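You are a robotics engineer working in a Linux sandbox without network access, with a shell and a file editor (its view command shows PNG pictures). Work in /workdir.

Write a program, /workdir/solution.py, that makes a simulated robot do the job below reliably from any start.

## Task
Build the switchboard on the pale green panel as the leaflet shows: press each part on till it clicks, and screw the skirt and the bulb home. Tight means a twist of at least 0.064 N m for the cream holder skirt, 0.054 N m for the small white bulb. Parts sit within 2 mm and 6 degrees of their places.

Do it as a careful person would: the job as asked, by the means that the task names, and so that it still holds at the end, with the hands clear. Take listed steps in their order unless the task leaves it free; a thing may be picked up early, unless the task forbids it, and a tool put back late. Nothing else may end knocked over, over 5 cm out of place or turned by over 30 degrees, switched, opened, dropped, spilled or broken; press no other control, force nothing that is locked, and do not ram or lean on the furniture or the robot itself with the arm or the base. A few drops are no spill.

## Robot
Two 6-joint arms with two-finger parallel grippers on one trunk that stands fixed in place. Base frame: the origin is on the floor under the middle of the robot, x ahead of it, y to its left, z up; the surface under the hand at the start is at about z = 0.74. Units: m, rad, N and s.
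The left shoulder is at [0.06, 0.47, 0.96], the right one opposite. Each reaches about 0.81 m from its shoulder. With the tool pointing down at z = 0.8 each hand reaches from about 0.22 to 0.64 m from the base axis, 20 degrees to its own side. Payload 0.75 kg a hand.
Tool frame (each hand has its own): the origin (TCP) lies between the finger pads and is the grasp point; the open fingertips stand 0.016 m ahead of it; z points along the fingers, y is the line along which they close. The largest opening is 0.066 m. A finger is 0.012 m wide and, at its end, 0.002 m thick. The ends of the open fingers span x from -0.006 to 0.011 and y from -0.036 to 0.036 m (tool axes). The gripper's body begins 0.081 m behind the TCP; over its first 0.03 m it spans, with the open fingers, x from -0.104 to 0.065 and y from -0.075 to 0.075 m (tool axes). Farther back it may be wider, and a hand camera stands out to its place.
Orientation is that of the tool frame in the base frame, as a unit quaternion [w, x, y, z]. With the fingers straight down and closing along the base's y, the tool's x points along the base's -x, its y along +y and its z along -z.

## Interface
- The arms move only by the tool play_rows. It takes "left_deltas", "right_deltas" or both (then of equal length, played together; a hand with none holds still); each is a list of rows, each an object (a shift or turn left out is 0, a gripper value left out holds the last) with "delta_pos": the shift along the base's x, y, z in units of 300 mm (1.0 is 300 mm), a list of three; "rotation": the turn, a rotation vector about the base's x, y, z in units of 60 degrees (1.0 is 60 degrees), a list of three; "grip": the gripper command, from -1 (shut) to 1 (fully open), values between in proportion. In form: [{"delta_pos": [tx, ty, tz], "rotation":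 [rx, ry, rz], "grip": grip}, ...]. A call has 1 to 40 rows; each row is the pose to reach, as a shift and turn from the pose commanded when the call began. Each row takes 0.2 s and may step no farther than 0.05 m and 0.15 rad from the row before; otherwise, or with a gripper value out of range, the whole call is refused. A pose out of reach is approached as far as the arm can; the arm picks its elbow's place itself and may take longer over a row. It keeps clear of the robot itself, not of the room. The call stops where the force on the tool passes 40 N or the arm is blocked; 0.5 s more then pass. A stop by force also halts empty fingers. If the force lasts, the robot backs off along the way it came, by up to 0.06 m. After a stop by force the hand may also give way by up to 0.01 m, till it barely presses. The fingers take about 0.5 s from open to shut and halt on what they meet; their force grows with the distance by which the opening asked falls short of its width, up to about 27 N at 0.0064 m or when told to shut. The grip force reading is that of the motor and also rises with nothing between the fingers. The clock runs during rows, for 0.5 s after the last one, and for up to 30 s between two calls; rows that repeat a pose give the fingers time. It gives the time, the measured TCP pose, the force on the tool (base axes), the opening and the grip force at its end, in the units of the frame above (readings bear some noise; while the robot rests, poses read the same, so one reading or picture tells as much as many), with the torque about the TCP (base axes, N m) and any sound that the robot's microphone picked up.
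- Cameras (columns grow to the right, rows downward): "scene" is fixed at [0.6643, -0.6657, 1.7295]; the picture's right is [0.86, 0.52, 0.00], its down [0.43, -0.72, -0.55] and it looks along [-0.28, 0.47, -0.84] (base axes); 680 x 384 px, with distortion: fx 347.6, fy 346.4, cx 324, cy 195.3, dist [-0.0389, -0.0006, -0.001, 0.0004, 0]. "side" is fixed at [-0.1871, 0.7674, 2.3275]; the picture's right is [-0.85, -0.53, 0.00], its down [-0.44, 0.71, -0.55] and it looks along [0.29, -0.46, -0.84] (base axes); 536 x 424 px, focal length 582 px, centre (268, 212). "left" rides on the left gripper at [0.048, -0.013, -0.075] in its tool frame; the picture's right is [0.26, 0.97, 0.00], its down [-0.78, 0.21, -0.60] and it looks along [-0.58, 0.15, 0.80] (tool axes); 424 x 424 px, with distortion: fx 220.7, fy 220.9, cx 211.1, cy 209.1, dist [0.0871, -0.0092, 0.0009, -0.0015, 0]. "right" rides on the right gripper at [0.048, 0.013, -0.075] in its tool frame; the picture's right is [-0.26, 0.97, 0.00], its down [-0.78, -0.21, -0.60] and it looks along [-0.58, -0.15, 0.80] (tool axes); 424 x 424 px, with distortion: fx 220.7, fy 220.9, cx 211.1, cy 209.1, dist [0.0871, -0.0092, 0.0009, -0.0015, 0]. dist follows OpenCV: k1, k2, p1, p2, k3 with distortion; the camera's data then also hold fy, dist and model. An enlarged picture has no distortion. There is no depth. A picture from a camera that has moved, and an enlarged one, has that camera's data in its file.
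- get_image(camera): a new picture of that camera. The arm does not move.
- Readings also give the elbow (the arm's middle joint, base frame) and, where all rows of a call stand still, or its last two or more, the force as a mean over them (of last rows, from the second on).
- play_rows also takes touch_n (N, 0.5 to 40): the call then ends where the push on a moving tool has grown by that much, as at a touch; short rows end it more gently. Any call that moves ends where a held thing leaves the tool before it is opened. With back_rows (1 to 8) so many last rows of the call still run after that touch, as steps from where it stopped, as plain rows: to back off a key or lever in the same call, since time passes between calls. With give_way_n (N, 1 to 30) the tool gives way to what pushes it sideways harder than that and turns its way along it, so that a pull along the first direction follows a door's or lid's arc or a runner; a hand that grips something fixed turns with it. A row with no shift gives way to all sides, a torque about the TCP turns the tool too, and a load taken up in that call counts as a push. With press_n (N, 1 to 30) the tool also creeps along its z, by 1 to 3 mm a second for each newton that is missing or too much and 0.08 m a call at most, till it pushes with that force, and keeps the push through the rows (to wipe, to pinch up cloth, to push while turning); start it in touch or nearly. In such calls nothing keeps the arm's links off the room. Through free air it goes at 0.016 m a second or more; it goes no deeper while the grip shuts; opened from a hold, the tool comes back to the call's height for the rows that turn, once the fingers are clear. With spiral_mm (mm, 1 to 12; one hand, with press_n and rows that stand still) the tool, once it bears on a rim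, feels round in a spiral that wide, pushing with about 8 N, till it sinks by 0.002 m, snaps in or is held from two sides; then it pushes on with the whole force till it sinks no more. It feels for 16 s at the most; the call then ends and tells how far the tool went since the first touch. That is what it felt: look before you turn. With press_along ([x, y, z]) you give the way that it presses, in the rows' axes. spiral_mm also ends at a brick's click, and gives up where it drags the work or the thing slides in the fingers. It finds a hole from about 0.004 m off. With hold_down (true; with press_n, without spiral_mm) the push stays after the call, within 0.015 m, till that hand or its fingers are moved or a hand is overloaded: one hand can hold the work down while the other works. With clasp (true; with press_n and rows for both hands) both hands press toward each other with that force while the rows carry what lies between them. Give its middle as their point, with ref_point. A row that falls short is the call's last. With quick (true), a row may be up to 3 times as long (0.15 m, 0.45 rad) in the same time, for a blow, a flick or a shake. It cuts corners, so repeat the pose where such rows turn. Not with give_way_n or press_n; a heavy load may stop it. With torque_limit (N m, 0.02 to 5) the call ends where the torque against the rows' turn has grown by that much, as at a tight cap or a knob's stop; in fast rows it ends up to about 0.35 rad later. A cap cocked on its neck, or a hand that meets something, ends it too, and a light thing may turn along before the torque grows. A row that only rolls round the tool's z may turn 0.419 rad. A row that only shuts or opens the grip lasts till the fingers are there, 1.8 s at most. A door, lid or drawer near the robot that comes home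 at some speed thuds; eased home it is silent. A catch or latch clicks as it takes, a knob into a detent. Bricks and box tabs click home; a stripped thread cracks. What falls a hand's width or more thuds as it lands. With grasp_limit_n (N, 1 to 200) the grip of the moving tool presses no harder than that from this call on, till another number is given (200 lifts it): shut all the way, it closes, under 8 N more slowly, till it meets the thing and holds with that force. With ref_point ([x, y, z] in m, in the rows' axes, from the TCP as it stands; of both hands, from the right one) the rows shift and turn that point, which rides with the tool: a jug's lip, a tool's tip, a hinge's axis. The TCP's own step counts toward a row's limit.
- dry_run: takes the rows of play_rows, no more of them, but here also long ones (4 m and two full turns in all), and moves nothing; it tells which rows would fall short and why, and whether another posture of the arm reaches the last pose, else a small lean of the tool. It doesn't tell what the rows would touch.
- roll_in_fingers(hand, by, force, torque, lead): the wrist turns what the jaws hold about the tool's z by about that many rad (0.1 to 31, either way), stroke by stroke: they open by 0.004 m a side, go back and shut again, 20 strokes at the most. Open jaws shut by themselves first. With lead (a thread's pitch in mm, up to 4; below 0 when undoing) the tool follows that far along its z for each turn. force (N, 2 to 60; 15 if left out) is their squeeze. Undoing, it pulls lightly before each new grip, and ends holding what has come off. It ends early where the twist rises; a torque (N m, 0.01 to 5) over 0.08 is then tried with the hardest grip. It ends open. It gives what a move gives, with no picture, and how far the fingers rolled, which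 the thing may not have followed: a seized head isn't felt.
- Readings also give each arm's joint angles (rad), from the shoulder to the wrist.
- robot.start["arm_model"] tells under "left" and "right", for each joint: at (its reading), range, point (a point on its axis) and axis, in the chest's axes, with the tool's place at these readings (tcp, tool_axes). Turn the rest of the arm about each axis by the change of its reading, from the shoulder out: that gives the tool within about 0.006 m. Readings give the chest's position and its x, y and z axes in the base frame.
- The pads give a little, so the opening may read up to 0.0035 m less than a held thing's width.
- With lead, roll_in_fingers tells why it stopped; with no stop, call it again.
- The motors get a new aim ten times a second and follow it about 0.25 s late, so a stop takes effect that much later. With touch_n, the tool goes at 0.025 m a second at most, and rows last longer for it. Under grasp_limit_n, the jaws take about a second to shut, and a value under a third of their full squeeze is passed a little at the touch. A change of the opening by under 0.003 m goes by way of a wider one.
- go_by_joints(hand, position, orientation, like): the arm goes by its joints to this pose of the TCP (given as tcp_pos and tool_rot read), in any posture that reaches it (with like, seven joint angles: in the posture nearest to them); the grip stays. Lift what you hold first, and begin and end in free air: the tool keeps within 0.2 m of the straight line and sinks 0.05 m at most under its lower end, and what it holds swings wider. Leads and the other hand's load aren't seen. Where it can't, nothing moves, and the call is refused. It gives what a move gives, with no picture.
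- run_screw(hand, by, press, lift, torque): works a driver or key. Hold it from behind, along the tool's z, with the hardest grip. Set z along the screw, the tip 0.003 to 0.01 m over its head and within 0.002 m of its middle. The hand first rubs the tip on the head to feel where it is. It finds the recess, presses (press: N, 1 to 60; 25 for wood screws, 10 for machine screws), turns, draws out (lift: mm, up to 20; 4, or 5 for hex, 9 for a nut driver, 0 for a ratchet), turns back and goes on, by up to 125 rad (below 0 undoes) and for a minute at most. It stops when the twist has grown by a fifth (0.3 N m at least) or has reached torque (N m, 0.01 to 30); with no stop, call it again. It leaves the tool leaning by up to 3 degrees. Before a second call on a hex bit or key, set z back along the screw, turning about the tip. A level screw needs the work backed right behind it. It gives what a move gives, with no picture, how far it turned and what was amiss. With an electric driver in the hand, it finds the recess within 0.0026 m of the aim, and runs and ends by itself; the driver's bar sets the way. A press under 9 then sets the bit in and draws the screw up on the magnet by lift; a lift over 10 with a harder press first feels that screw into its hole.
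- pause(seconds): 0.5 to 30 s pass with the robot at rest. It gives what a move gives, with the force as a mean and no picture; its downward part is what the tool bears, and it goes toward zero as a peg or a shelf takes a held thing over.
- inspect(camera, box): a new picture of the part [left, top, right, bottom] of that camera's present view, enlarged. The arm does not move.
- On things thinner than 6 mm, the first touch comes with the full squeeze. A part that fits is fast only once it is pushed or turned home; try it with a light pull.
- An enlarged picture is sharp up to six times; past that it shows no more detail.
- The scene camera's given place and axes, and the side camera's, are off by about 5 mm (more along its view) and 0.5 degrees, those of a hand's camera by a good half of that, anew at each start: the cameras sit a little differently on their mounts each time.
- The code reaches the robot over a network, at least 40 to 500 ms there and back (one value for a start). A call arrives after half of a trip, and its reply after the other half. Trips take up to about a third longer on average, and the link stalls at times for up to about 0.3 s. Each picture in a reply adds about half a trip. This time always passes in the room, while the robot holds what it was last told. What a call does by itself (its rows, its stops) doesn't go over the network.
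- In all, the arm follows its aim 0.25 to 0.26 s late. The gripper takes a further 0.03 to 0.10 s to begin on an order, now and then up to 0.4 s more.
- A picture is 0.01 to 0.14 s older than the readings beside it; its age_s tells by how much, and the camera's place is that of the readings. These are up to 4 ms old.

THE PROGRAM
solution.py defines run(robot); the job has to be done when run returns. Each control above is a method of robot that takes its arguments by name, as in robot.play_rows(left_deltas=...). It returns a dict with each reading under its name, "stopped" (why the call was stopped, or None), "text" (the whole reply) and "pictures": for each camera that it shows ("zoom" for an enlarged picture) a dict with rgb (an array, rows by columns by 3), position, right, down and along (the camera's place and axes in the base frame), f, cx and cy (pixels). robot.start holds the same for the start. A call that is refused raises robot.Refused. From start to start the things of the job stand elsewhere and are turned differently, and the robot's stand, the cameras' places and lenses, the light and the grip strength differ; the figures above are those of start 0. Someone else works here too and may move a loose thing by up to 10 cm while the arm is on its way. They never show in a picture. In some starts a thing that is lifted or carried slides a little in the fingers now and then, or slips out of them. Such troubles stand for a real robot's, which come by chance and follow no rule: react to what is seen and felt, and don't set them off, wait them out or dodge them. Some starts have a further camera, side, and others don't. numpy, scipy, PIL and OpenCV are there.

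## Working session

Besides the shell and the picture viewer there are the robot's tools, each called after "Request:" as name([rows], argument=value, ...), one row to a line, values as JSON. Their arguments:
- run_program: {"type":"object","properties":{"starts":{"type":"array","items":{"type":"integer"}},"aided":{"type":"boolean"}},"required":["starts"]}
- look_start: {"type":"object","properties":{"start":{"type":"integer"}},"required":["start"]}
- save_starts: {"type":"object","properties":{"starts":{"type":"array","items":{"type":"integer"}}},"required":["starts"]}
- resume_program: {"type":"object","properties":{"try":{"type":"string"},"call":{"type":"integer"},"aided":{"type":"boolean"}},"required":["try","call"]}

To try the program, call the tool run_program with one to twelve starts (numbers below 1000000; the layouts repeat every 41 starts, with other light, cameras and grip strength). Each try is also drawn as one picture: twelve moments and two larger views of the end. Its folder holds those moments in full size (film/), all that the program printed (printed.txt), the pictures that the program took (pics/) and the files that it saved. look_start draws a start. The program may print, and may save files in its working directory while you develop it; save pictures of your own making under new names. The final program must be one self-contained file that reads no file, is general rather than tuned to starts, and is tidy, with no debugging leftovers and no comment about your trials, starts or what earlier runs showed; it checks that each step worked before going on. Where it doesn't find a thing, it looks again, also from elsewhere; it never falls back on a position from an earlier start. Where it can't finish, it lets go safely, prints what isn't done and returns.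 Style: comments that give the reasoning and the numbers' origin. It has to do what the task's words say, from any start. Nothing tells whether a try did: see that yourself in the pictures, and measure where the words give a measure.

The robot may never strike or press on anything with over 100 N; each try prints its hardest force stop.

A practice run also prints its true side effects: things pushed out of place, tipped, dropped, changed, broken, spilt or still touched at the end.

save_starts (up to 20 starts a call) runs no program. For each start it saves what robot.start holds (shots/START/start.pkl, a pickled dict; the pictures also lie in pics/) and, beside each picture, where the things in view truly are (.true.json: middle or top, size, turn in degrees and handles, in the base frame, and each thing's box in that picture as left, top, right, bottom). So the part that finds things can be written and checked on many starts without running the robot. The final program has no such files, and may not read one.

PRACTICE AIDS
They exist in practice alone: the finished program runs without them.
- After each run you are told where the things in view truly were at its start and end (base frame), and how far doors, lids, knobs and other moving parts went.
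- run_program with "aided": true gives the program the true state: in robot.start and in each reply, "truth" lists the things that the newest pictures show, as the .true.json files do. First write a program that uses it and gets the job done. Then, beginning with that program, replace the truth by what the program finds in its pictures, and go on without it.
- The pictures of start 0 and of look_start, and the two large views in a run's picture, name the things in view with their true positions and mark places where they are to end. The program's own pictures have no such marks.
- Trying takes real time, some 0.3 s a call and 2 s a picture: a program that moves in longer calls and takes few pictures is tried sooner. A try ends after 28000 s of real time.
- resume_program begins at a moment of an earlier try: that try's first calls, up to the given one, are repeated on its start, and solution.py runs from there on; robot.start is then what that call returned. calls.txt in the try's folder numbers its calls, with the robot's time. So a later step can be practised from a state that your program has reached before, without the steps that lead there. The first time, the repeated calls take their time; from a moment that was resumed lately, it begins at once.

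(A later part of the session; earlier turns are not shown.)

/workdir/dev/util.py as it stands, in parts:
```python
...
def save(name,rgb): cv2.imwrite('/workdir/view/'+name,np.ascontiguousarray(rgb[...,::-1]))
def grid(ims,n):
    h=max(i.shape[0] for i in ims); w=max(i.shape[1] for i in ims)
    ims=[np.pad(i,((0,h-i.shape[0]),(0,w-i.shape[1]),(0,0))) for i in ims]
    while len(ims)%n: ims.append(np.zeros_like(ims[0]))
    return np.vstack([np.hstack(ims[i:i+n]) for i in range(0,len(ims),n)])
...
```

```bash
cd /workdir && cat src/g_plan.py
```

```text
# ---------------------------------------------------------------------------------------------
# Planning grasps
# ---------------------------------------------------------------------------------------------

# The middle of the patch on which the fingertips bear (tool frame).
PINCH = np.array([2.5, 0, 11]) * MM
# How much wider than the part the fingers stand to take it, and to let it go in its seat.
TAKING_GAP, LEAVING_GAP = 11 * MM, 5 * MM
# What setting a part down and taking it again costs, in the units of rate_poses.
REGRASP = 6.0
# A way to take a thing: `grasp` is the tool's pose counted from `pose`, which is one of the
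# thing's look-alike poses.
Taking = collections.namedtuple("Taking", "cost arm pose grasp width opening rough")


class Grasps:
    """Ways to hold a kind of part: tool poses in its frame, with their widths and costs.

    The part's own symmetry gives the rest of them, such as those with the hand turned round.
    """

    def __init__(self, kind):
        rows = [(pose, width, cost + 3 * rank) for rank, band in enumerate(kind.bands)
                for pose, width, cost in self.on_band(kind, *band)]
        self.poses, self.widths, self.costs = map(np.array, zip(*rows))
        keep = self.widths + TAKING_GAP <= FULL_OPENING
        for width in np.unique(self.widths):
            which = self.widths == width
            own = clearance(self.poses[which], hand_at(width + 4 * MM), kind.solids(np.eye(4)))
            keep[which] &= own > 0.8 * MM
        self.poses, self.widths, self.costs = self.poses[keep], self.widths[keep], self.costs[keep]

    @staticmethod
    def on_band(kind, half_x, half_y, low, high):
        heights = np.linspace(low + 4.5 * MM, high - 2 * MM, 3 if high - low > 10 * MM else 2)
        faces = [(0, half_y, half_x), (np.pi / 2, half_x, half_y)][:2 if len(kind.turns) == 2 else 1]
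        for (azimuth, half, length), lean, z in itertools.product(faces, np.arange(-180, 180, 7.5), heights):
            rotation = spin(2, azimuth) @ spin(1, lean * DEG) @ DOWNWARD
            # A thin round part that lies is gripped above its axis, or the tips would meet the table.
            share = 0.45 if not kind.shape.rounded else 0.35 * (length < 10 * MM)
            for aside in {0, -share * length, share * length}:
                point = spin(2, azimuth) @ [aside, 0, z]
                # A deep grip across the narrow side, over the middle, is the steadiest.
                cost = (z - heights[0]) / (12 * MM) + 2.5 * (aside != 0) + 0.8 * (half > length)
                yield frame(rotation, point - rotation @ PINCH), 2 * half, cost


def way_out(tools):
    """The direction nearest to straight up along which open fingers leave what is between them."""
    closing = tools[..., :3, 1]
    return unit(UP - closing * closing[..., 2:])


def rate_poses(arm, tools, openings, solids):
    """What working at each of the tool poses costs; infinite where the arm or hand can't be."""
    costs = np.full(len(tools), np.inf)
    # Beyond 60 degrees of lean the hand meets the table, and so it does rolled by 40 degrees.
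    ids = np.flatnonzero((tools[:, 2, 2] < -0.47) & (np.abs(tools[:, 2, 1]) < 0.64))
    q = arm.joints_for(tools[ids])
    room = np.minimum(arm.room(q), arm.room(arm.joints_for(shifted(tools[ids], 0.03 * UP))) + 0.02)
    fits = (room > 0.02) & (np.abs(q[:, 3]) < 1.9)
    ids, q, room = ids[fits], q[fits], room[fits]
    # Near a straight elbow or wrist the arm is less exact and reads more friction.
    costs[ids] = (3 * (1 + tools[ids, 2, 2]) + 12 * tools[ids, 2, 1] ** 2 + 0.4 * q[:, 3] ** 2
                  + 8 * np.maximum(0.15 - room, 0) + 6 * np.maximum(0.55 - q[:, 4], 0)
                  + 4 * np.maximum(1.0 - q[:, 2], 0))
    body = clearance(tools[ids], HAND_BODY, solids, 16 * MM)
    costs[ids] += np.where(body > 4 * MM, 3 * (1 - body / (16 * MM)) ** 2, np.inf)
    ids = ids[np.isfinite(costs[ids])]
    for opening in np.unique(openings[ids]):
        which = ids[openings[ids] == opening]
        tips = clearance(tools[which], fingers_at(opening), solids, 5 * MM)
        costs[which] += np.where(tips > 0.8 * MM, 4 * (1 - tips / (5 * MM)) ** 2, np.inf)
    return costs


def rate_places(arm, kind, places, grasps, openings, solids):
    """For each place of a part and each grasp: the least cost, and which of its turns has it."""
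    costs = []
    for some in np.array_split(places, len(places) // 16 + 1):
        tools = (some[:, None] @ kind.turns)[:, :, None] @ grasps
        spread = np.broadcast_to(openings, tools.shape[:3]).ravel()
        costs.append(rate_poses(arm, tools.reshape(-1, 4, 4), spread, solids).reshape(tools.shape[:3]))
    costs = np.concatenate(costs)
    return costs.min(1), costs.argmin(1)


def levelled(thing):
    """A round part's pose, turned about its own axis so that its x is level."""
    if not thing.kind.shape.rounded:
        return thing.pose
    return thing.pose @ frame(spin(2, np.arctan2(-thing.pose[2, 0], thing.pose[2, 1])))


def rough_grasps(thing):
    """Tool poses on the middle or on either end of a thing that the planned grasps can't get at.

    They close on any two opposite sides, up to 48 degrees askew. Also gives the widths, the
    openings and the costs.
    """
    pose, shape, rows = levelled(thing), thing.kind.shape, []
    middle, sizes = shape.spots.mean(0), shape.high - shape.low
    longest = sizes.argmax()
    skew, side, lean, rise = np.reshape(np.meshgrid(
        np.arange(-48, 49, 8) * DEG, (0, np.pi), np.arange(-60, 61, 2.5) * DEG, (0, 3 * MM)), (4, -1))
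    sides = [(axis, 0) for axis in range(3)] + [(0, roll * DEG) for roll in (-24, -12, 12, 24) * shape.rounded]
    for (axis, roll), share in itertools.product(sides, (0.5, 0.17, 0.83, 0.1, 0.9)):
        closing = pose[:3, :3] @ spin(2, roll)[:, axis]
        if abs(closing[2]) > 0.6 or share != 0.5 and (axis == longest or sizes[longest] < 30 * MM):
            continue
        point = middle.copy()
        if share != 0.5:
            point[longest] = shape.low[longest] + share * sizes[longest]
        section = np.abs(shape.edge_points - point)[:, longest] < (np.inf if axis == longest else 5 * MM)
        width, across = np.ptp(shape.edge_points[section, axis]), unit(np.cross(closing, -UP))
        rotations = (spin(2, skew) @ np.c_[across, closing, np.cross(across, closing)]
                     @ spin(2, side) @ spin(1, lean))
        openings = askew_width(width, 1.1 * skew) + TAKING_GAP
        rows.append((frame(rotations, carry(pose, point[None]) + rise[:, None] * UP - rotations @ PINCH),
                     np.full(len(skew), width), np.minimum(openings, FULL_OPENING),
                     6 * np.abs(skew) + rise / (3 * MM) + 9 * abs(share - 0.5)
                     + np.maximum(openings - FULL_OPENING, 0) / MM))
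    return map(np.concatenate, zip(*rows))


def askew_width(width, skew):
    """The opening that a part needs askew, between fingertips that are 9 mm wide."""
    return (width + 9 * MM * np.abs(np.sin(skew))) / np.cos(skew)


def squared(grasp, shape, width, opening):
    """The grasp once the fingers have turned the part toward them as far as their opening shows."""
    closing, pinch = grasp[:3, 1], carry(grasp, PINCH[None])[0]
    sides = np.array([unit(closing * [1, 1, 0]), UP]) if shape.rounded else np.eye(3)
    # Far askew, it is the width that tells which sides the fingers have met.
    sizes = (shape.high - shape.low)[[0, 2] if shape.rounded else [0, 1, 2]]
    side = sides[(np.abs(sides @ closing) - 0.2 * (np.abs(sizes - width) > 8 * MM)).argmax()]
    side = side * np.sign(side @ closing)
    skews = np.linspace(0, angle_between(closing, side), 25)
    # The pads give by about 2 mm.
    left = skews[np.abs(askew_width(width, skews) - opening - 2 * MM).argmin()]
    rotation = turn(unit(np.cross(closing, side)) * (skews[-1] - left)) @ grasp[:3, :3]
    return frame(rotation, pinch - rotation @ PINCH)


def free_spots(arms, room, thing, rng):
    """Bare, flat places (x, y) to set the thing down on: some for both arms, some for each."""
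    radius = thing.kind.shape.radius
    # This range keeps 26 mm from the table's edge, and off the cables.
    local = rng.uniform((-0.146, -0.52, 0), (0.2, 0.33, 0), (5000, 3))
    spots = carry(room.table, local)
    spots[:, 2] = room.floor(spots)
    rim = room.floor(spots[:, None] + (radius + 4 * MM) * spin(2, np.arange(8) * np.pi / 4)[:, 0])
    solids = [s for name, s in room.fixtures().items() if name not in ("table", "board")]
    solids += [s for t in room.things if t is not thing for s in t.kind.solids(t.pose)]
    free = np.min([solid.distance(spots + 6 * MM * UP) for solid in solids], 0) - radius
    good = (np.ptp(rim, axis=1) < 1 * MM) & (free > 10 * MM) & (spots[:, 2] < room.panel[2, 3] - 5 * MM)
    spots, crowding = spots[good, :2], np.maximum(45 * MM - free[good], 0)
    # At 0.43 m from its shoulder a hand can lean to all sides; beyond 0.6 m only outward.
    astray = np.abs([np.linalg.norm(spots - arm.shoulder[:2], axis=1) - 0.43 for arm in arms])
    astray += 6 * np.maximum(astray - 0.17, 0)
    chosen, taken = [], np.zeros(len(spots))
    for awkward in [astray.max(0)] * 4 + list(astray) * 2:
        chosen.append(spots[(awkward + 3 * crowding + taken).argmin()])
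        taken += np.linalg.norm(spots - chosen[-1], axis=1) < 50 * MM
    return np.array(chosen)


class Planner:
    """The cheapest way of one thing to its seat, if need be by way of places on the table.

    Setting it down and taking it again hands it to the other arm, turns it, or, with the hand
    leaning first one way and then the other, stands it up.
    """

    def __init__(self, arms, room, thing, seat, rng):
        self.arms, self.room, self.thing, self.rng = arms, room, thing, rng
        self.kind, self.grasps = thing.kind, Grasps(thing.kind)
        self.solids = {arm: room.solids(arm, thing) for arm in arms}
        self.spots = self.places = self.to_go = ()
        # For each arm and grasp, what the rest of the way costs once the thing is held so.
        self.holding = {arm: self.rate_seat(arm, seat, self.grasps.poses, self.grasps.widths)[0]
                        + self.grasps.costs / 2 for arm in arms}

    def rate(self, arm, places, grasps, openings):
        return rate_places(arm, self.kind, places, grasps, openings, self.solids[arm])

    def rate_seat(self, arm, seat, grasps, widths):
        """At the seat a leaning hand costs extra: it is softer there, and presses less straight."""
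        costs, turns = self.rate(arm, seat[None], grasps, widths + LEAVING_GAP)
        q = arm.joints_for(seat @ self.kind.turns[turns[0]] @ grasps)
        costs = costs[0] + 14 * (1 + grasps[:, 2, 2]) + 12 * (np.sin(q[:, 3]) * np.sin(q[:, 4])) ** 2
        if self.thing.name == "bulb":
            # Its globe hides its cap from a camera that looks down more steeply than 56 degrees.
            camera = carry(grasps, arm.mount[None, :3, 3])[:, 0]
            costs += 25 * np.maximum(34 * DEG - angle_between(camera, UP), 0)
        return costs, turns[0]

    def laid_out(self, rotations):
        """The thing's poses in each of the attitudes on each of the free spots."""
        return resting(self.kind.shape, np.tile(rotations, (len(self.spots), 1, 1)),
                       np.repeat(self.spots, len(rotations), 0), self.room)

    def add_places(self):
        """Lay out the places on the table, and the cost from each of them to the seat."""
        kind, grasps, up = self.kind, self.grasps, self.thing.pose[2, 2]
        rotations = list(spin(2, np.arange(0, 360 / len(kind.turns), 15) * DEG))
        for rest in kind.rests[1:2] * int(up < 0.8) + kind.rests[-1:] * int(up < -0.9):
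            rotations += list(spin(2, np.arange(0, 360, 30) * DEG) @ rest)
        self.spots = free_spots(self.arms, self.room, self.thing, self.rng)
        self.places = self.laid_out(rotations)
        there = np.hstack([self.rate(arm, self.places, grasps.poses, grasps.widths + TAKING_GAP)[0]
                           + grasps.costs / 2 for arm in self.arms])
        holding = np.hstack([self.holding[arm] for arm in self.arms])
        for _ in range(5):
            self.to_go = REGRASP + (there + holding).min(1)
            holding = np.minimum(holding, (there + self.to_go[:, None]).min(0))
        self.holding = dict(zip(self.arms, np.split(holding, len(self.arms))))

    def taking(self):
        """The cheapest way to take the thing where it lies."""
        grasps, pose, choices = self.grasps, levelled(self.thing), []
        for arm in self.arms:
            costs, turns = self.rate(arm, pose[None], grasps.poses, grasps.widths + TAKING_GAP)
            costs = costs[0] + grasps.costs / 2 + self.holding[arm]
            k = costs.argmin()
            choices.append(Taking(costs[k], arm, pose @ self.kind.turns[turns[0, k]], grasps.poses[k],
                                  grasps.widths[k], grasps.widths[k] + TAKING_GAP, False))
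        cheapest = min(choice.cost for choice in choices)
        if cheapest > REGRASP + 4 and not len(self.places):
            self.add_places()
            return self.taking()
        if cheapest > 6 * REGRASP:
            tools, widths, openings, extra = rough_grasps(self.thing)
            for arm in self.arms:
                costs = rate_poses(arm, tools, openings, self.room.solids(arm)) + extra + 6 * REGRASP
                k = costs.argmin()
                choices.append(Taking(costs[k], arm, pose, inverse(pose) @ tools[k], widths[k], openings[k], True))
        choice = min(choices, key=lambda choice: choice.cost)
        if not np.isfinite(choice.cost):
            raise Stuck(self.thing)
        log('  plan', choice.arm.name, 'total %.1f' % choice.cost, 'ROUGH %.1f' % cheapest if choice.rough else '', 'pinch', carry(choice.grasp, PINCH[None])[0] * 1e3, 'lean %.0f in part %.0f' % (angle_between((choice.pose @ choice.grasp)[:3, 2], -UP) / DEG, angle_between(choice.grasp[:3, 2], -UP) / DEG), 'w %.0f open %.0f' % (choice.width * 1e3, choice.opening * 1e3))  #DEV
        return choice

    def placing(self, hold, seat=None, to_stay=False):
        """Where the thing goes next as it is really held, and whether that is the seat.

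        A thing that is to stay there a while keeps off the strip where parts change hands.
        """
        arm, grasp, width, direct = hold.arm, hold.grasp, max(hold.width, hold.arm.width * (hold.arm.grip < 0)), np.inf
        if seat is not None:
            (direct,), turned = self.rate_seat(arm, seat, grasp[None], np.array([width]))
        if direct > REGRASP + 2 and not len(self.places):
            self.add_places()
        if len(self.places):
            # If nothing else will do, the part goes down tilted as it is. If it has slid till the
            # fingertips stand out below it, it has to drop a little.
            places = np.r_[self.places, self.laid_out(spin(2, np.arange(0, 360, 30) * DEG) @ hold.pose[:3, :3])]
            to_go = np.r_[np.minimum(self.to_go, 60), np.full(len(places) - len(self.places), 80)]
            to_go += 70 * to_stay * (np.abs(places[:, 1, 3]) < 0.25)
            drops = np.repeat([0, 3, 6, 10], len(places))
            places = shifted(np.tile(places, (4, 1, 1)), drops[:, None] * MM * UP)
            costs, turns = self.rate(arm, places, grasp[None], np.array([min(width + TAKING_GAP, FULL_OPENING)]))
            costs = costs[:, 0] + np.tile(to_go, 4) + 2 * drops
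            k = costs.argmin()
            log('  place: direct %.1f via %.1f (%.1f) drop %d' % (direct, costs[k], to_go[k % len(to_go)], drops[k]), places[k, :3, 3], 'up %.1f' % places[k, 2, 2])  #DEV
            if costs[k] < direct:
                return places[k] @ self.kind.turns[turns[k, 0]], False
        if not np.isfinite(direct):
            raise Trouble(f"no place for the {self.thing.name} as it is held")
        return seat @ self.kind.turns[turned[0]], True


def find_way(arm, goal, points, solids):
    """Joint angles, a row apart, that take the points (tool frame) clear of the solids to the goal.

    It should keep 18 mm from them; only straight over its two ends may there be as little room
    as there is at those. The lowest such way wins, so that a part that slips has not far to fall.
    """
    start, best = arm.q, (np.inf, 0, None)
    ends = arm.pose_at(np.array([start, goal]))
    tight = clearance(ends, points, solids)
    tight -= 0.15 * np.abs(tight) + 0.5 * MM

    def shortfall(path):
        tools = arm.pose_at(path)
        aside = np.linalg.norm(tools[:, None, :2, 3] - ends[:, :2, 3], axis=2)
        need = np.minimum((tight + 0.4 * np.maximum(aside - 12 * MM, 0)).min(1), 18 * MM)
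        room = clearance(tools, points, solids, 18 * MM)
        touches = room.min() < min(*tight, 3 * MM)
        return np.linalg.norm(np.maximum(need - room, 0)) + touches, touches

    # Going 25 mm higher is worth it for a millimetre more room.
    heights = (0, 0.025, 0.05, 0.09, 0.14, 0.22)
    for price, first, last, fold in sorted((0.04 * (first + last + 0.3 * fold), first, last, fold)
                                           for first in heights for last in heights for fold in (0, 0.35, 0.7)):
        if price >= best[0]:
            break
        corners = np.array([start, arm.raised(start, first), arm.raised(goal, last), goal])
        # Folding the elbow draws the hand in, away from the leaflet.
        middle = corners[1:3].mean(0) + fold * np.array([0, -0.6, 1, 0, -0.4, 0])
        corners = np.insert(corners, 2, np.clip(middle, JOINT_LOW, JOINT_HIGH) if fold else middle, 0)
        fine = np.vstack([np.linspace(a, b, int(np.abs(b - a).max() / 0.025) + 2)
                          for a, b in zip(corners, corners[1:])])
        if price + shortfall(fine[::5])[0] < best[0]:
            short, touches = shortfall(fine)
            best = min(best, (price + short, touches, corners), key=lambda entry: entry[0])
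    _, touches, corners = best
    if touches:
        raise Trouble("no free way for the hand")
    return [q for a, b in zip(corners, corners[1:]) if (a != b).any() for q in arm.joint_line(a, b)] or [goal]
```

```bash
cd /workdir && cat src/i_sight.py; sed -n 1,140p src/j_hands.py
```

```text
# ---------------------------------------------------------------------------------------------
# Seeing from close by
# ---------------------------------------------------------------------------------------------

class Hold:
    """A thing in a hand. `grasp` is the tool's pose in the thing's frame."""

    def __init__(self, arm, thing, grasp, width):
        self.arm, self.thing, self.grasp, self.width = arm, thing, grasp, width
        self.share, self.failures = 0.0, 0

    @property
    def pose(self):
        return self.arm.pose @ inverse(self.grasp)

    @property
    def spots(self):
        """Points on the thing, in the tool frame."""
        return carry(inverse(self.grasp), self.thing.kind.shape.spots)

    @property
    def foot(self):
        """The middle of the thing's bottom, in the tool frame."""
        return inverse(self.grasp)[:3, 3]

    def height(self, seat):
        return (self.pose - seat)[2, 3]

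    @property
    def filled(self):
        """Whether the fingers are shut on anything; the thinnest part is 12 mm thick."""
        return self.arm.grip == -1 and self.arm.width > 5 * MM

    @property
    def firm(self):
        """Whether they hold it as planned. The pads give, so the opening reads up to 3.5 mm less."""
        return self.filled and self.width - 5 * MM < self.arm.width < self.width + 2.5 * MM


def rim(kind, at):
    """A seat's rim, which leaves its part 0.2 mm of play, and the dot in its middle."""
    half = kind.blocks[0, :1 if kind.shape.rounded else 2] / MM
    return [sweep(["green", (*half + 2.4, 0), (*half + 2.4, 4.2), (*half + 2.2, 4.2), (*half + 0.2, 2),
                   (*half + 0.2, 0)], at), plate("black", *at, 0, 4)]


def best_fit(shape, starts, view, doubt, screens, blurs):
    """The best of the fits from several starting poses, of which the first is the expected one."""
    view.doubt, fits = 0.05 * MM, []
    for start in starts:
        pose, share = fit(shape, start, [view], doubt, [screens], blurs, starts[0])
        fits.append((shifted(pose, view.shift), share))
    return max(fits, key=lambda entry: entry[1])


def around(pose, reach):
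    """The pose, and four more that are shifted from it along the diagonals."""
    return shifted(pose, np.r_[[[0, 0, 0]], square(0, reach, reach)])


def rough_panels(panel, view):
    """The five poses within 10 cm of the panel's last that fit its bare outline best."""
    outline = Shape(sweep(["green", (0, 0, -14), (91.3, 129.1, -14), (91.3, 129.1, 0), (0, 0, 0)], (29.6, -103.7)))
    fits = [fit(outline, panel @ frame(spin(2, yaw * DEG), (x * MM, y * MM, 0)), [view],
                lying_doubt(30, 0.5, 0.1, 8), blurs=(12, 8, 5, 3))
            for x in range(-100, 101, 25) for y in range(-100, 101, 25) for yaw in (-7, 7)]
    return [pose for pose, _ in sorted(fits, key=lambda entry: -entry[1])[:5]]


class Sight(Eyes):
    """Measures parts and seats with the camera of the hand that works on them."""

    def see_lying(self, arm, thing, pose):
        """The pose of a thing under the hand, as this hand's camera has it from here."""
        shape = thing.kind.shape
        view = arm.look(carry(pose, shape.corners), 1.2 + 15 * MM / shape.radius)
        seen, share = best_fit(shape, around(pose, 3 * MM), view, lying_doubt(4, 1.5, 1.5, 4),
                               np.vstack([view.screens, self.room.screens()]), (2.5, 2, 1.5, 1, 0.7, 0.5, 0.35))
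        show('lying', view, [(shape, seen)], 'share %.2f' % share, (seen - pose)[:3, 3] * 1e3)  #DEV
        if share < 0.3:
            raise Trouble(f"the {thing.name} is not where it was")
        return seen

    def see_held(self, hold, view=None):
        """Bring the grasp up to date from the hand's camera."""
        shape = hold.thing.kind.shape
        view = view or hold.arm.look(carry(hold.pose, shape.corners), 1.2 + 8 * MM / shape.radius)

        def search(shifts, turns, spread):
            """Fit from each shift (mm) with each turn (degrees) of the part about the pinch."""
            axes = np.kron(np.eye(2), view.tool[:3, :3]) * spread * np.repeat([MM, DEG], 3)
            moves = frame(turn(np.array(turns) * DEG)[:, None], PINCH + np.array(shifts) * MM).reshape(-1, 4, 4)
            starts = view.tool @ moves @ frame(position=-PINCH) @ inverse(hold.grasp)
            return best_fit(shape, starts, view, axes @ axes.T, view.screens, (2, 1.5, 1, 0.7, 0.5, 0.35, 0.25))

        # Between the fingers a part slides along their faces and swivels about their line.
        seen, share = search(np.r_[[[0, 0, 0]], np.diag([3, 2, 3]), -np.diag([3, 2, 3])], [(0, 0, 0)],
                             (2.5, 1, 2.5, 2, 6, 2))
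        if share < max(0.45, 0.8 * hold.share):
            swivels = (0, -14, 14, -28, 28)
            if hold.thing.name == "bulb":
                # A globe can turn every way.
                far = search([(0, 0, 0)], list(itertools.product(swivels[:3], swivels, swivels[:3])),
                             (5, 3, 5, 15, 20, 15))
            else:
                far = search(list(itertools.product((0, -4, 4, -8, 8), (0,), (0, -4, 4, 8))),
                             [(0, swivel, 0) for swivel in swivels], (7, 1, 7, 2, 20, 2))
            log('    wide %.2f -> %.2f' % (share, far[1]))  #DEV
            # The farther from the last grasp, the likelier it is that a fit has borrowed other edges.
            if far[1] > share * min(1.12 + gap(far[0], view.tool @ inverse(hold.grasp))[0] / (20 * MM), 1.5):
                seen, share = far
        show('held', view, [(shape, seen)], 'share %.2f w %.1f' % (share, hold.arm.width * 1e3), change(inverse(hold.grasp), inverse(view.tool) @ seen, shape))  #DEV
        if share < 0.3:
            raise Trouble(f"the {hold.thing.name} is not in the fingers as it should be")
        hold.grasp, hold.share = inverse(seen) @ view.tool, share

    def panel_shape(self, point, reach, without=None):
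        """The rims, dots and seated parts round a point, in the panel's frame."""
        to_panel, sweeps = inverse(self.room.panel), []
        local = carry(to_panel, point[None])[0]
        for name, seat, height, *_ in STEPS:
            if height == 0 and np.linalg.norm(np.array(SEATS[seat]) * MM - local[:2]) < reach:
                sweeps += rim(self.kinds[name], SEATS[seat])
        for thing in self.room.things:
            place = (to_panel @ thing.pose)[:3, 3]
            if thing.seated and thing is not without and np.linalg.norm((place - local)[:2]) < reach:
                sweeps += [(faces + place, *rest) for faces, *rest in thing.kind.shape.sweeps]
        return Shape(*sweeps)

    def see_panel(self, view, point, thing, pose, rise=0.0):
        """The motion from where the panel is thought to be to where this view has it.

        The thing at the given pose hides some of it. It may have been lifted by `rise`.
        """
        panel, shape = self.room.panel, self.panel_shape(point, 85 * MM, thing)
        screens = np.vstack([view.screens, carry_faces(pose, thing.kind.shape.faces)])
        starts = np.vstack([around(shifted(panel, z * UP), 1.8 * MM) for z in np.unique([0, rise / 2, rise])])
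        seen, share = best_fit(shape, starts, view, lying_doubt(3, 1.5 + rise / MM, 0.7, 1), screens,
                               (2, 1.4, 1, 0.7, 0.5, 0.35))
        motion = seen @ inverse(panel)
        show('panel', view, [(shape, seen)], 'share %.2f' % share, (carry(motion, point[None])[0] - point) * 1e3, turn_vector(motion[:3, :3]) / DEG, screens=screens)  #DEV
        if share < 0.3:
            raise Trouble("the seat is not to be made out")
        return motion

    def see_both(self, hold, seat, rise=0.0):
        """The grasp and the seat from one picture, so that the arm's own errors drop out."""
        shape, point = hold.thing.kind.shape, seat[:3, 3]
        rims = square(point, *[shape.radius + 15 * MM] * 2)
        view = hold.arm.look(np.vstack([carry(hold.pose, shape.corners), rims]), 1.1)
        self.see_held(hold, view)
        return self.see_panel(view, point, hold.thing, view.tool @ inverse(hold.grasp), rise) @ seat

    def bareness(self, view, motion, thing, pose):
        """The share of edges that a thing at this pose should hide, and that show all the same."""
        matched = match_edges(self.panel_shape(thing.pose[:3, 3], 10 * MM, thing), motion @ self.room.panel,
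                              view, 0.4 * MM, view.screens)
        if matched is None:
            return 0.0
        points, _, _, weights, found = matched
        weights = weights * hidden(points, view.eye, carry_faces(pose, thing.kind.shape.faces))
        return weights @ found / (weights.sum() + 5 * MM)

    def see_seated(self, arm, thing, seat):
        """The seat as this hand has it from here, and the thing's pose counted from that."""
        shape, point = thing.kind.shape, seat[:3, 3]
        rims = square(np.r_[point[:2], PANEL_Z], *[shape.radius + 15 * MM] * 2)
        view = arm.look(np.vstack([carry(thing.pose, shape.corners), rims]), 1.1)
        motion = self.see_panel(view, point, thing, thing.pose)
        starts = shifted(motion @ thing.pose, np.array([0, -3, 3, 6])[:, None] * MM * UP)
        screens = np.vstack([view.screens, carry_faces(motion, self.room.screens(thing))])
        seen, share = best_fit(shape, starts, view, lying_doubt(0.7, 4, 3, 2), screens, (2, 1.4, 1, 0.7, 0.5, 0.35))
        show('seated', view, [(shape, seen)], 'share %.2f' % share, (inverse(motion @ seat) @ seen)[:3, 3] * 1e3, turn_vector((inverse(motion @ seat) @ seen)[:3, :3]) / DEG, screens=screens)  #DEV
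        # A cap has much the same outline as the part that it covers.
        if not self.room.is_covered(thing) and self.bareness(view, motion, thing, seen) > max(share, 0.55):
            raise Missing(thing, sure=True)
        # What has clicked may be hidden by now, but can't be far from its place.
        if thing.clicked and (share < 0.45 or self.room.is_covered(thing)):
            seen = motion @ thing.pose
        elif share < 0.25:
            raise Missing(thing)
        return motion @ seat, inverse(motion @ seat) @ seen

    def find_panel_again(self):
        """Measure the whole panel anew, in case the board has been pushed."""
        panel, middle = self.room.panel, carry(self.room.panel, DOTS).mean(0)
        arm, shape = self.nearest_arm(middle), self.panel_shape(middle, 0.3)
        for far in (False, True):
            view = self.view_of(arm, middle, *((0.24, (0.32, 0.38)) if far else (0.14, (0.26, 0.32))))
            if not view:
                continue
            starts = rough_panels(panel, view) if far else np.r_[around(panel, 4 * MM), around(panel, 9 * MM)[1:]]
            seen, share = best_fit(shape, starts, view, lying_doubt(10, 0.5, 0.1, 3), view.screens,
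                                   (4, 3, 2, 1.4, 1, 0.7, 0.5))
            show('again', view, [(shape, seen)], 'share %.2f' % share, (seen - panel)[:3, 3] * 1e3)  #DEV
            if share > 0.35:
                return self.room.move_panel(seen @ inverse(panel), middle)
# ---------------------------------------------------------------------------------------------
# Handling the parts
# ---------------------------------------------------------------------------------------------

# The grip force that lifts any limit on it.
HARDEST = 200
# A close-fitting cap that clicks while it is gripped is jerked into line, and that levers the
# part beneath it out of its catch. So these are let go once they are on, and then pressed.
CAPS = ("knob", "lens", "cover")
# After so many failures with one grasp, a part is put down and looked at afresh.
PATIENCE = 3


class Hands(Sight):
    """Takes parts, sets them down and presses them on."""

    hold = None
    # How many catches should be holding by now.
    due = 0

    @property
    def loose_catches(self):
        return self.due - sum(arm.snaps - arm.pops for arm in self.arms)

    def hover_over(self, arm, tool, way, least, points, solids):
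        """The lowest pose along a way from the tool's that leaves room to arrive from aside."""
        poses = shifted(tool, (least + np.array([0, 12, 25, 40, 55, 70]) * MM)[:, None] * way)
        room = clearance(poses, points, solids, 12 * MM) - (arm.room(arm.joints_for(poses)) < 0)
        return poses[room.argmax()]

    def come_over(self, arm, tool, opening):
        hover = self.hover_over(arm, tool, way_out(tool), 30 * MM, hand_at(opening), self.room.solids(arm))
        self.travel(arm, arm.joints_for(hover), opening)

    def come_down(self, arm, tool):
        arm.move(shifted(tool, 18 * MM * way_out(tool)), 0.008)
        arm.move(shifted(tool, 3 * MM * way_out(tool)), 0.006)
        left = arm.settle(tool, PINCH, 1 * MM)
        log('  at', (arm.pose - tool)[:3, 3] * 1e3, arm.force)  #DEV
        if left > 4 * MM:
            raise Trouble("the fingers have met something")

    def let_go(self, arm):
        """Open the fingers as wide as the neighbours allow, and rise clear."""
        if arm.grip == -1:
            solids = self.room.solids(arm, self.hold and self.hold.thing)
            openings = np.minimum(arm.width + np.array([13, 11, 9, 7]) * MM, FULL_OPENING)
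            room = [clearance(arm.pose, fingers_at(opening), solids, 2 * MM)[0] for opening in openings]
            arm.open_to(openings[np.argmax(np.round(room, 4))], grasp_limit_n=HARDEST)
        self.hold = None
        arm.move(self.hover_over(arm, arm.pose, way_out(arm.pose), 30 * MM, hand_at(arm.width),
                                 self.room.solids(arm)), 0.008)

    def take(self, thing, taking):
        arm = taking.arm
        self.come_over(arm, taking.pose @ taking.grasp, taking.opening)
        thing.pose = self.see_lying(arm, thing, taking.pose)
        self.come_down(arm, thing.pose @ taking.grasp)
        arm.open_to(0)
        grasp = squared(inverse(thing.pose) @ arm.pose, thing.kind.shape, taking.width, arm.width)
        self.hold = hold = Hold(arm, thing, grasp, taking.width)
        log('  shut %.1f' % (arm.width * 1e3))  #DEV
        # A rough grasp may jam askew. That is good enough to move the part, but not to seat it.
        hold.failures = PATIENCE * taking.rough
        if hold.firm or taking.rough and hold.filled:
            arm.move(shifted(arm.pose, 25 * MM * UP), 0.01)
        else:
            arm.open_to(taking.opening)
        if not hold.filled:
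            raise Trouble(f"the {thing.name} is not in the fingers")
        self.see_held(hold)

    def lift_clear(self, hold):
        """Rise straight up first: a part that is still in a seat would drag the board along."""
        arm = hold.arm
        if hold.pose[2, 3] < PANEL_Z + 60 * MM:
            arm.move(self.hover_over(arm, arm.pose, UP, 12 * MM, hold.spots,
                                     self.room.solids(arm, hold.thing)), 0.006)

    def bring(self, hold, goal, height):
        """Carry the thing to at least this height over its goal."""
        arm = hold.arm
        hover = self.hover_over(arm, goal @ hold.grasp, UP, height, np.vstack([hand_at(arm.width), hold.spots]),
                                self.room.solids(arm, hold.thing))
        self.travel(arm, arm.joints_for(hover), hold=hold)
        if not hold.filled:
            raise Trouble(f"the {hold.thing.name} has left the fingers")

    def check_grasp(self, hold, goal, planned):
        """A part that has slid on the way may need the hand where it can't be."""
        distance, angle = gap(hold.grasp, planned)
        if distance > 2.5 * MM or angle > 4 * DEG:
            cost = rate_poses(hold.arm, (goal @ hold.grasp)[None], np.array([hold.width + LEAVING_GAP]),
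                              self.room.solids(hold.arm, hold.thing))
            if not np.isfinite(cost[0]):
                raise Trouble(f"the {hold.thing.name} has slid in the fingers")

    def set_down(self, hold, place):
        arm, planned = hold.arm, hold.grasp
        self.bring(hold, place, 20 * MM)
        # A part that can't be made out in the fingers is put down as it was last seen.
        if hold.failures <= PATIENCE:
            self.see_held(hold)
            self.check_grasp(hold, place, planned)
        tool = place @ hold.grasp
        # A stop by force means that it already stands on something, and it is let go there.
        with contextlib.suppress(Trouble):
            arm.move(shifted(tool, 6 * MM * UP), 0.008)
            # Aiming 1.5 mm too low makes sure of the touch, at a force of about a newton.
            arm.move(shifted(tool, -1.5 * MM * UP), 0.003, free=False)
        log('  down', (arm.pose - tool)[:3, 3] * 1e3, arm.force)  #DEV
        hold.thing.pose = place
        self.let_go(arm)

    def line_up(self, hold, seat, depth):
        """Bring the thing to 3 mm above the seat's mouth; gives the seat as it is seen there."""
        arm, planned = hold.arm, hold.grasp
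        self.bring(hold, seat, depth + 18 * MM)
        seen = self.see_both(hold, seat)
        for height in (9 * MM, 6 * MM, 6 * MM):
            self.check_grasp(hold, seat, planned)
            before = seen @ hold.grasp
            arm.move(shifted(before, (depth + height) * UP), 0.006)
            state(arm, hold.grasp, seen, 'near')  #DEV
            seen = self.see_both(hold, seat)
            if gap(before, seen @ hold.grasp)[0] < 1.5 * MM:
                break
        # Half of what was seen is put down to the arm's errors, half to the board having slid.
        self.room.move_panel(seen @ inverse(seat), seat[:3, 3], 0.5)
        if hold.failures:
            # The same pictures would lead to the same miss, so a further try goes a little aside.
            seen = shifted(seen, spin(2, self.rng.uniform(0, 2 * np.pi)) @ [0.8 * MM, 0, 0])
        for height in (5.5 * MM, 3 * MM):
            if hold.height(seen) > depth + height + 1 * MM:
                arm.steer(shifted(seen @ hold.grasp, (depth + height) * UP), hold.foot)
                state(arm, hold.grasp, seen, 'step')  #DEV
        arm.settle(shifted(seen @ hold.grasp, (depth + 3 * MM) * UP), hold.foot)
        state(arm, hold.grasp, seen, 'mouth')  #DEV
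        return seen
```

```bash
cd /workdir && cut -c1-150 runs/033_start40/calls.txt | sed -n 60,200p; cat dev/ov2.py
```

```text
60 134.8 s play_rows
61 135.0 s inspect
62 137.3 s play_rows
63 137.5 s inspect
64 139.8 s play_rows
65 140.1 s inspect
66 141.9 s play_rows
67 142.1 s inspect
68 144.0 s play_rows
69 144.2 s inspect
70 146.5 s play_rows
71 146.7 s inspect
72 148.6 s play_rows
73 148.9 s inspect
74 151.5 s play_rows
75 151.8 s inspect
76 154.1 s play_rows
77 154.3 s inspect
78 156.2 s play_rows
79 156.4 s inspect
80 158.2 s play_rows
81 158.5 s inspect
82 163.8 s play_rows
83 165.1 s play_rows
84 165.3 s inspect
85 167.6 s play_rows
86 167.8 s inspect
87 172.5 s play_rows
88 172.7 s inspect
89 175.0 s play_rows
90 175.2 s inspect
91 177.5 s play_rows
92 177.8 s inspect
93 180.1 s play_rows
94 180.3 s inspect
95 182.6 s play_rows
96 182.8 s inspect
97 185.1 s play_rows
98 185.3 s inspect
99 187.4 s play_rows
100 187.6 s inspect
101 189.5 s play_rows
102 189.7 s inspect
103 191.6 s play_rows
104 191.8 s inspect
105 194.1 s play_rows
106 194.3 s inspect
107 196.6 s play_rows
108 196.8 s inspect
109 198.7 s play_rows
110 199.0 s inspect
111 201.2 s play_rows
112 201.5 s inspect
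113 203.4 s play_rows
114 203.6 s inspect
115 206.5 s play_rows
116 206.7 s inspect
117 209.0 s play_rows
118 209.2 s inspect
119 244.1 s play_rows
120 244.3 s inspect
121 247.0 s play_rows
122 247.2 s inspect
123 256.5 s play_rows
124 256.7 s inspect
125 258.6 s play_rows
126 260.2 s play_rows
127 261.3 s play_rows
128 262.4 s play_rows
129 263.7 s play_rows
130 265.3 s play_rows
131 265.6 s inspect
132 275.6 s play_rows
133 276.7 s play_rows
134 276.9 s inspect
135 278.4 s play_rows
136 280.0 s play_rows
137 281.3 s play_rows
138 283.6 s play_rows
139 286.7 s play_rows
140 287.0 s inspect
141 290.5 s play_rows
142 290.8 s inspect
143 304.7 s play_rows
144 307.2 s play_rows
145 307.5 s inspect
146 309.3 s play_rows
147 310.8 s play_rows
148 311.9 s play_rows
149 313.7 s play_rows
150 315.8 s play_rows
151 316.7 s play_rows
152 318.1 s play_rows
153 319.8 s play_rows
154 320.9 s go_by_joints
155 325.4 s play_rows
156 325.7 s inspect
157 331.2 s play_rows
158 331.4 s inspect
159 335.1 s play_rows
160 335.4 s inspect
161 343.3 s play_rows
162 343.5 s inspect
163 346.6 s play_rows
164 346.8 s inspect
165 361.5 s play_rows
166 364.5 s play_rows
167 364.7 s inspect
168 366.4 s play_rows
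169 368.0 s play_rows
170 369.1 s play_rows
171 370.9 s play_rows
172 372.5 s play_rows
173 372.7 s inspect
174 376.5 s play_rows
175 385.9 s play_rows
176 389.4 s play_rows
177 390.7 s play_rows
178 392.2 s play_rows
179 394.4 s play_rows
180 396.6 s play_rows
181 399.1 s play_rows
182 399.3 s inspect
183 403.9 s play_rows
184 404.1 s inspect
185 411.9 s play_rows
186 412.1 s inspect
187 425.4 s play_rows
188 425.7 s inspect
189 427.5 s play_rows
190 429.0 s play_rows
191 430.1 s play_rows
192 431.3 s play_rows
193 432.4 s play_rows
194 433.6 s play_rows
195 435.4 s play_rows
196 436.9 s play_rows
197 437.1 s inspect
198 440.6 s play_rows
199 444.6 s play_rows
200 445.9 s play_rows
import sys; sys.path.insert(0,'/workdir/dev')
from util import *
S=int(sys.argv[1]); n=int(sys.argv[2]); ims=[]
for a in sys.argv[3:]:
    d,pat=a.split(':')
    for p in pat.split(','):
        for f in sorted(glob.glob('/workdir/runs/%s/ov_%s*.jpg'%(d,p))):
            im=cv2.resize(cv2.imread(f)[...,::-1],(S,S),interpolation=cv2.INTER_AREA).copy(); cv2.putText(im,d.split('start')[-1]+' '+f.split('ov_')[-1][:-4],(3,14),0,.45,(255,255,0),1,cv2.LINE_AA); ims.append(im)
save('a.png',grid(ims,min(n,len(ims)))); print(len(ims))
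```

```bash
cd /workdir && cat > dev/pp.py <<'EOF'
import sys; sys.path.insert(0,'/workdir/dev')
from util import *
S=int(sys.argv[1]); n=int(sys.argv[2]); d=sys.argv[3]; lo,hi=map(int,sys.argv[4:6]); ims=[]
for f in sorted(glob.glob('/workdir/runs/%s/pics/*_zoom.png'%d),key=lambda f:int(f.split('/')[-1].split('_')[0])):
    k=int(f.split('/')[-1].split('_')[0])
    if lo<=k<=hi:
        im=cv2.resize(cv2.imread(f)[...,::-1],(S,S),interpolation=cv2.INTER_AREA).copy(); cv2.putText(im,str(k),(3,14),0,.45,(255,255,0),1,cv2.LINE_AA); ims.append(im)
save('a.png',grid(ims,min(n,len(ims)))); print(len(ims))
EOF
python3 dev/pp.py 230 6 033_start40 122 262; cat dev/cfg.py; cat dev/m_job.py
```

```text
36
RESUME=None; SUB=[11,13]; CAP=1100; DEAF={s:[13] for s in range(200)}
def run(robot):
    import resource
    robot=Counted(robot); failed=[]
    try:
        if RESUME: job=restore(robot,'/workdir/runs/'+RESUME)
        else:
            job=Job(robot); job.prepare()
        for k in SUB:
            step=STEPS[k]
            if any(STEPS[j].seat==step.seat for j in failed): continue
            dump(job,'%02d'%k); ST['screw']=k in(16,18); ST['k']=k; log('=====',k,tuple(step[:2]))
            try: job.do_step(step)
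            except Trouble as e:
                log('STEP FAILED',e); failed.append(k); job.due-=job.loose_catches; job.stand_clear()
                if job.hold or len(failed)>2: raise
        dump(job,'end'); job.stand_clear(); print('DONE',failed,job.doubts); log('DONE',failed,job.doubts)
    except Exception as e:
        log(traceback.format_exc()); print('FAILED',failed,repr(e)[:100])
    log('cpu %.0f real %.0f rss %.0f'%(time.process_time(),time.time()-ST['t0'],resource.getrusage(0).ru_maxrss/1e3))
```

View /workdir/view/a.png

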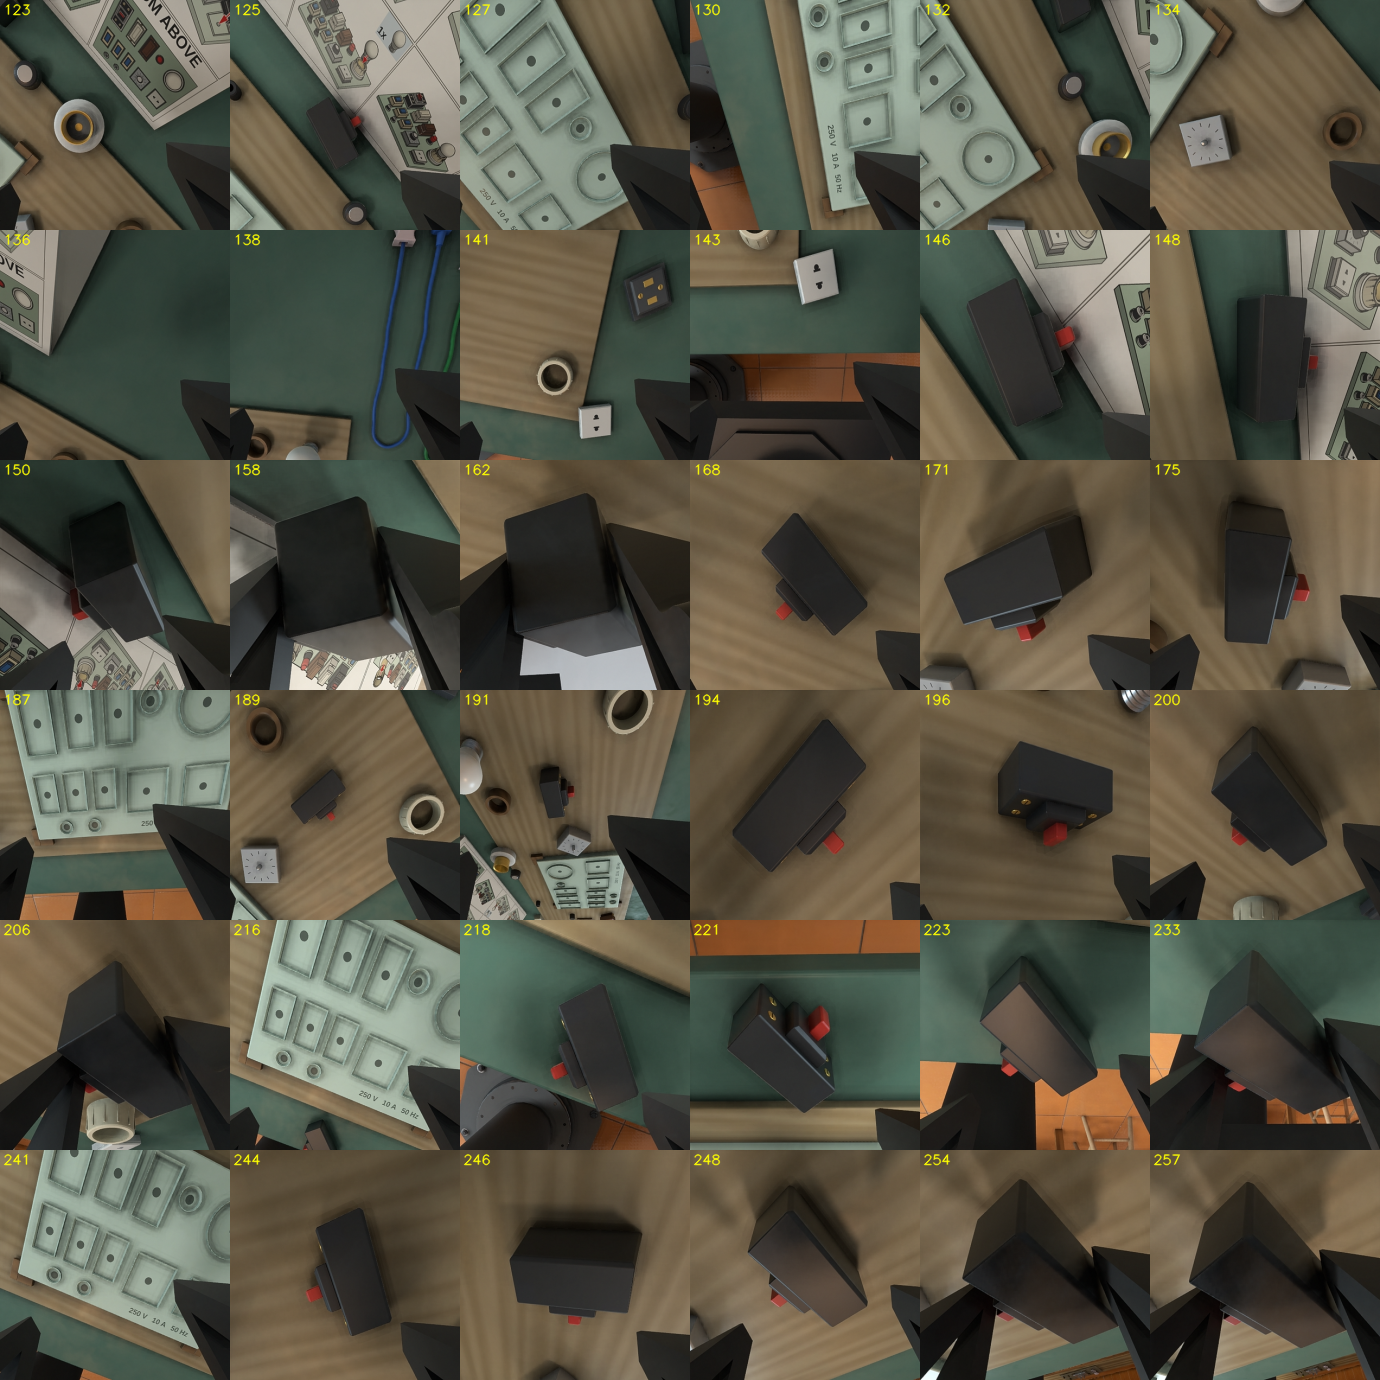

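```bash
cd /workdir && ls dev runs | head -120; grep -n "TAKING_GAP" src/*.py; grep -n "FULL_OPENING" src/*.py; sed -n 1,120p dev/harness.py | cut -c1-220 | grep -n "def dump" -A22
```

```text
dev:
__pycache__
ba0.pkl
ba0.py
cfg.py
col0.py
det0.py
dims.py
ed.py
feas0.py
fine0.py
fine1.py
fine2.py
fine3.py
fit0.py
fit1.py
fit2.py
fit3.py
fit4.py
fit5.py
fit6.py
grip0.py
harness.py
kin0.py
lag0.py
leaf0.py
leaf1.py
lg.py
lib.py
lint.py
m_cal.py
m_data.py
m_fine.py
m_fine2.py
m_ins.py
m_job.py
m_latch.py
m_latch2.py
m_probe.py
m_pull.py
m_screw.py
m_screw2.py
m_stiff.py
mosaic.py
ov.py
ov2.py
panels.npy
panels.py
pp.py
shapes0.py
show9.py
sm.py
solution_033.py
st.py
util.py

runs:
003_start0
004_start0
005_start0
006_start0
007_start0
008_start0
009_start0
009_start20
009_start36
010_start0
011_start0
012_start0
013_start0
014_start0
015_start0
016_start0
017_start12
017_start16
017_start3
017_start6
018_start12
018_start6
019_start12
019_start3
019_start6
020_start12
020_start16
020_start3
020_start6
021_start2
021_start20
021_start3
021_start36
021_start6
022_start13
022_start17
022_start2
022_start21
022_start25
022_start3
022_start36
022_start8
023_start0
023_start1
023_start10
023_start11
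023_start14
023_start15
023_start4
023_start5
023_start7
023_start9
024_start12
024_start13
024_start16
024_start17
024_start18
024_start19
024_start2
024_start3
024_start6
024_start8
025_start20
src/g_plan.py:8:TAKING_GAP, LEAVING_GAP = 11 * MM, 5 * MM
src/g_plan.py:26:        keep = self.widths + TAKING_GAP <= FULL_OPENING
src/g_plan.py:118:        openings = askew_width(width, 1.1 * skew) + TAKING_GAP
src/g_plan.py:212:        there = np.hstack([self.rate(arm, self.places, grasps.poses, grasps.widths + TAKING_GAP)[0]
src/g_plan.py:224:            costs, turns = self.rate(arm, pose[None], grasps.poses, grasps.widths + TAKING_GAP)
src/g_plan.py:228:                                  grasps.widths[k], grasps.widths[k] + TAKING_GAP, False))
src/g_plan.py:263:            costs, turns = self.rate(arm, places, grasp[None], np.array([min(width + TAKING_GAP, FULL_OPENING)]))
src/k_screw.py:35:        openings = np.tile(grasps.widths + TAKING_GAP, len(held))
src/k_screw.py:77:        arm.open_to(hold.width + TAKING_GAP, grasp_limit_n=HARDEST)
src/k_screw.py:85:        self.come_over(arm, thing.pose @ grasp, width + TAKING_GAP)
src/l_job.py:98:        return all(rate_places(arm, thing.kind, levelled(thing)[None], grasps.poses, grasps.widths + TAKING_GAP,
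src/b_arm.py:26:FULL_OPENING = 0.066
src/b_arm.py:56:    return float(np.clip(2 * opening / FULL_OPENING - 1, -1, 1))
src/g_plan.py:26:        keep = self.widths + TAKING_GAP <= FULL_OPENING
src/g_plan.py:120:                     np.full(len(skew), width), np.minimum(openings, FULL_OPENING),
src/g_plan.py:122:                     + np.maximum(openings - FULL_OPENING, 0) / MM))
src/g_plan.py:263:            costs, turns = self.rate(arm, places, grasp[None], np.array([min(width + TAKING_GAP, FULL_OPENING)]))
src/h_work.py:67:        order = order[clearance(tools[order], hand_at(FULL_OPENING), self.room.solids(arm)) > 25 * MM]
src/h_work.py:70:        self.travel(arm, q[order[0]], FULL_OPENING)
src/h_work.py:90:        q = q[clearance(arm.pose_at(q), fingers_at(FULL_OPENING), self.room.solids(arm), 0.04) > 0.035]
src/j_hands.py:47:            openings = np.minimum(arm.width + np.array([13, 11, 9, 7]) * MM, FULL_OPENING)
39:def dump(job,tag):
40-    for a in job.arms: a.reply={k:x for k,x in a.reply.items() if k!='pictures'}
41-    b=io.BytesIO(); dd={k:x for k,x in job.__dict__.items() if k not in('kinds','planner','part','hold')}
42-    def pack(o):
43-        if isinstance(o,Counted): return ('robot',)
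44-        if isinstance(o,Kind): return ('kind',next(n for n,k in job.kinds.items() if k is o))
45-        if isinstance(o,(Room,Thing,Solid)): return ('obj',type(o).__name__,{k:pack(x) for k,x in o.__dict__.items()})
46-        if isinstance(o,Arm): return ('arm',o.name)
47-        if isinstance(o,Step): return ('step',STEPS.index(o))
48-        if isinstance(o,list): return ('list',[pack(x) for x in o])
49-        return ('raw',o)
50-    pickle.dump((ST['calls'],{a.name:{k:pack(x) for k,x in a.__dict__.items()} for a in job.arms},{k:pack(x) for k,x in dd.items()}),open('state_%s.pkl'%tag,'wb'))
51-    log('== state',tag,'call',ST['calls'],'t %.0f real %.0f'%(ST['t'],time.time()-ST['t0']))
52-def restore(robot,path):
53-    ST['calls'],arms,dd=pickle.load(open(path,'rb')); job=Job.__new__(Job); job.kinds=part_kinds(); A={n:Arm.__new__(Arm) for n in arms}
54-    def un(p):
55-        if p[0]=='robot': return robot
56-        if p[0]=='kind': return job.kinds[p[1]]
57-        if p[0]=='step': return STEPS[p[1]]
58-        if p[0]=='arm': return A[p[1]]
59-        if p[0]=='list': return [un(x) for x in p[1]]
60-        if p[0]=='obj': c=globals()[p[1]]; o=c.__new__(c); o.__dict__.update({k:un(x) for k,x in p[2].items()}); return o
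61-        return p[1]
```

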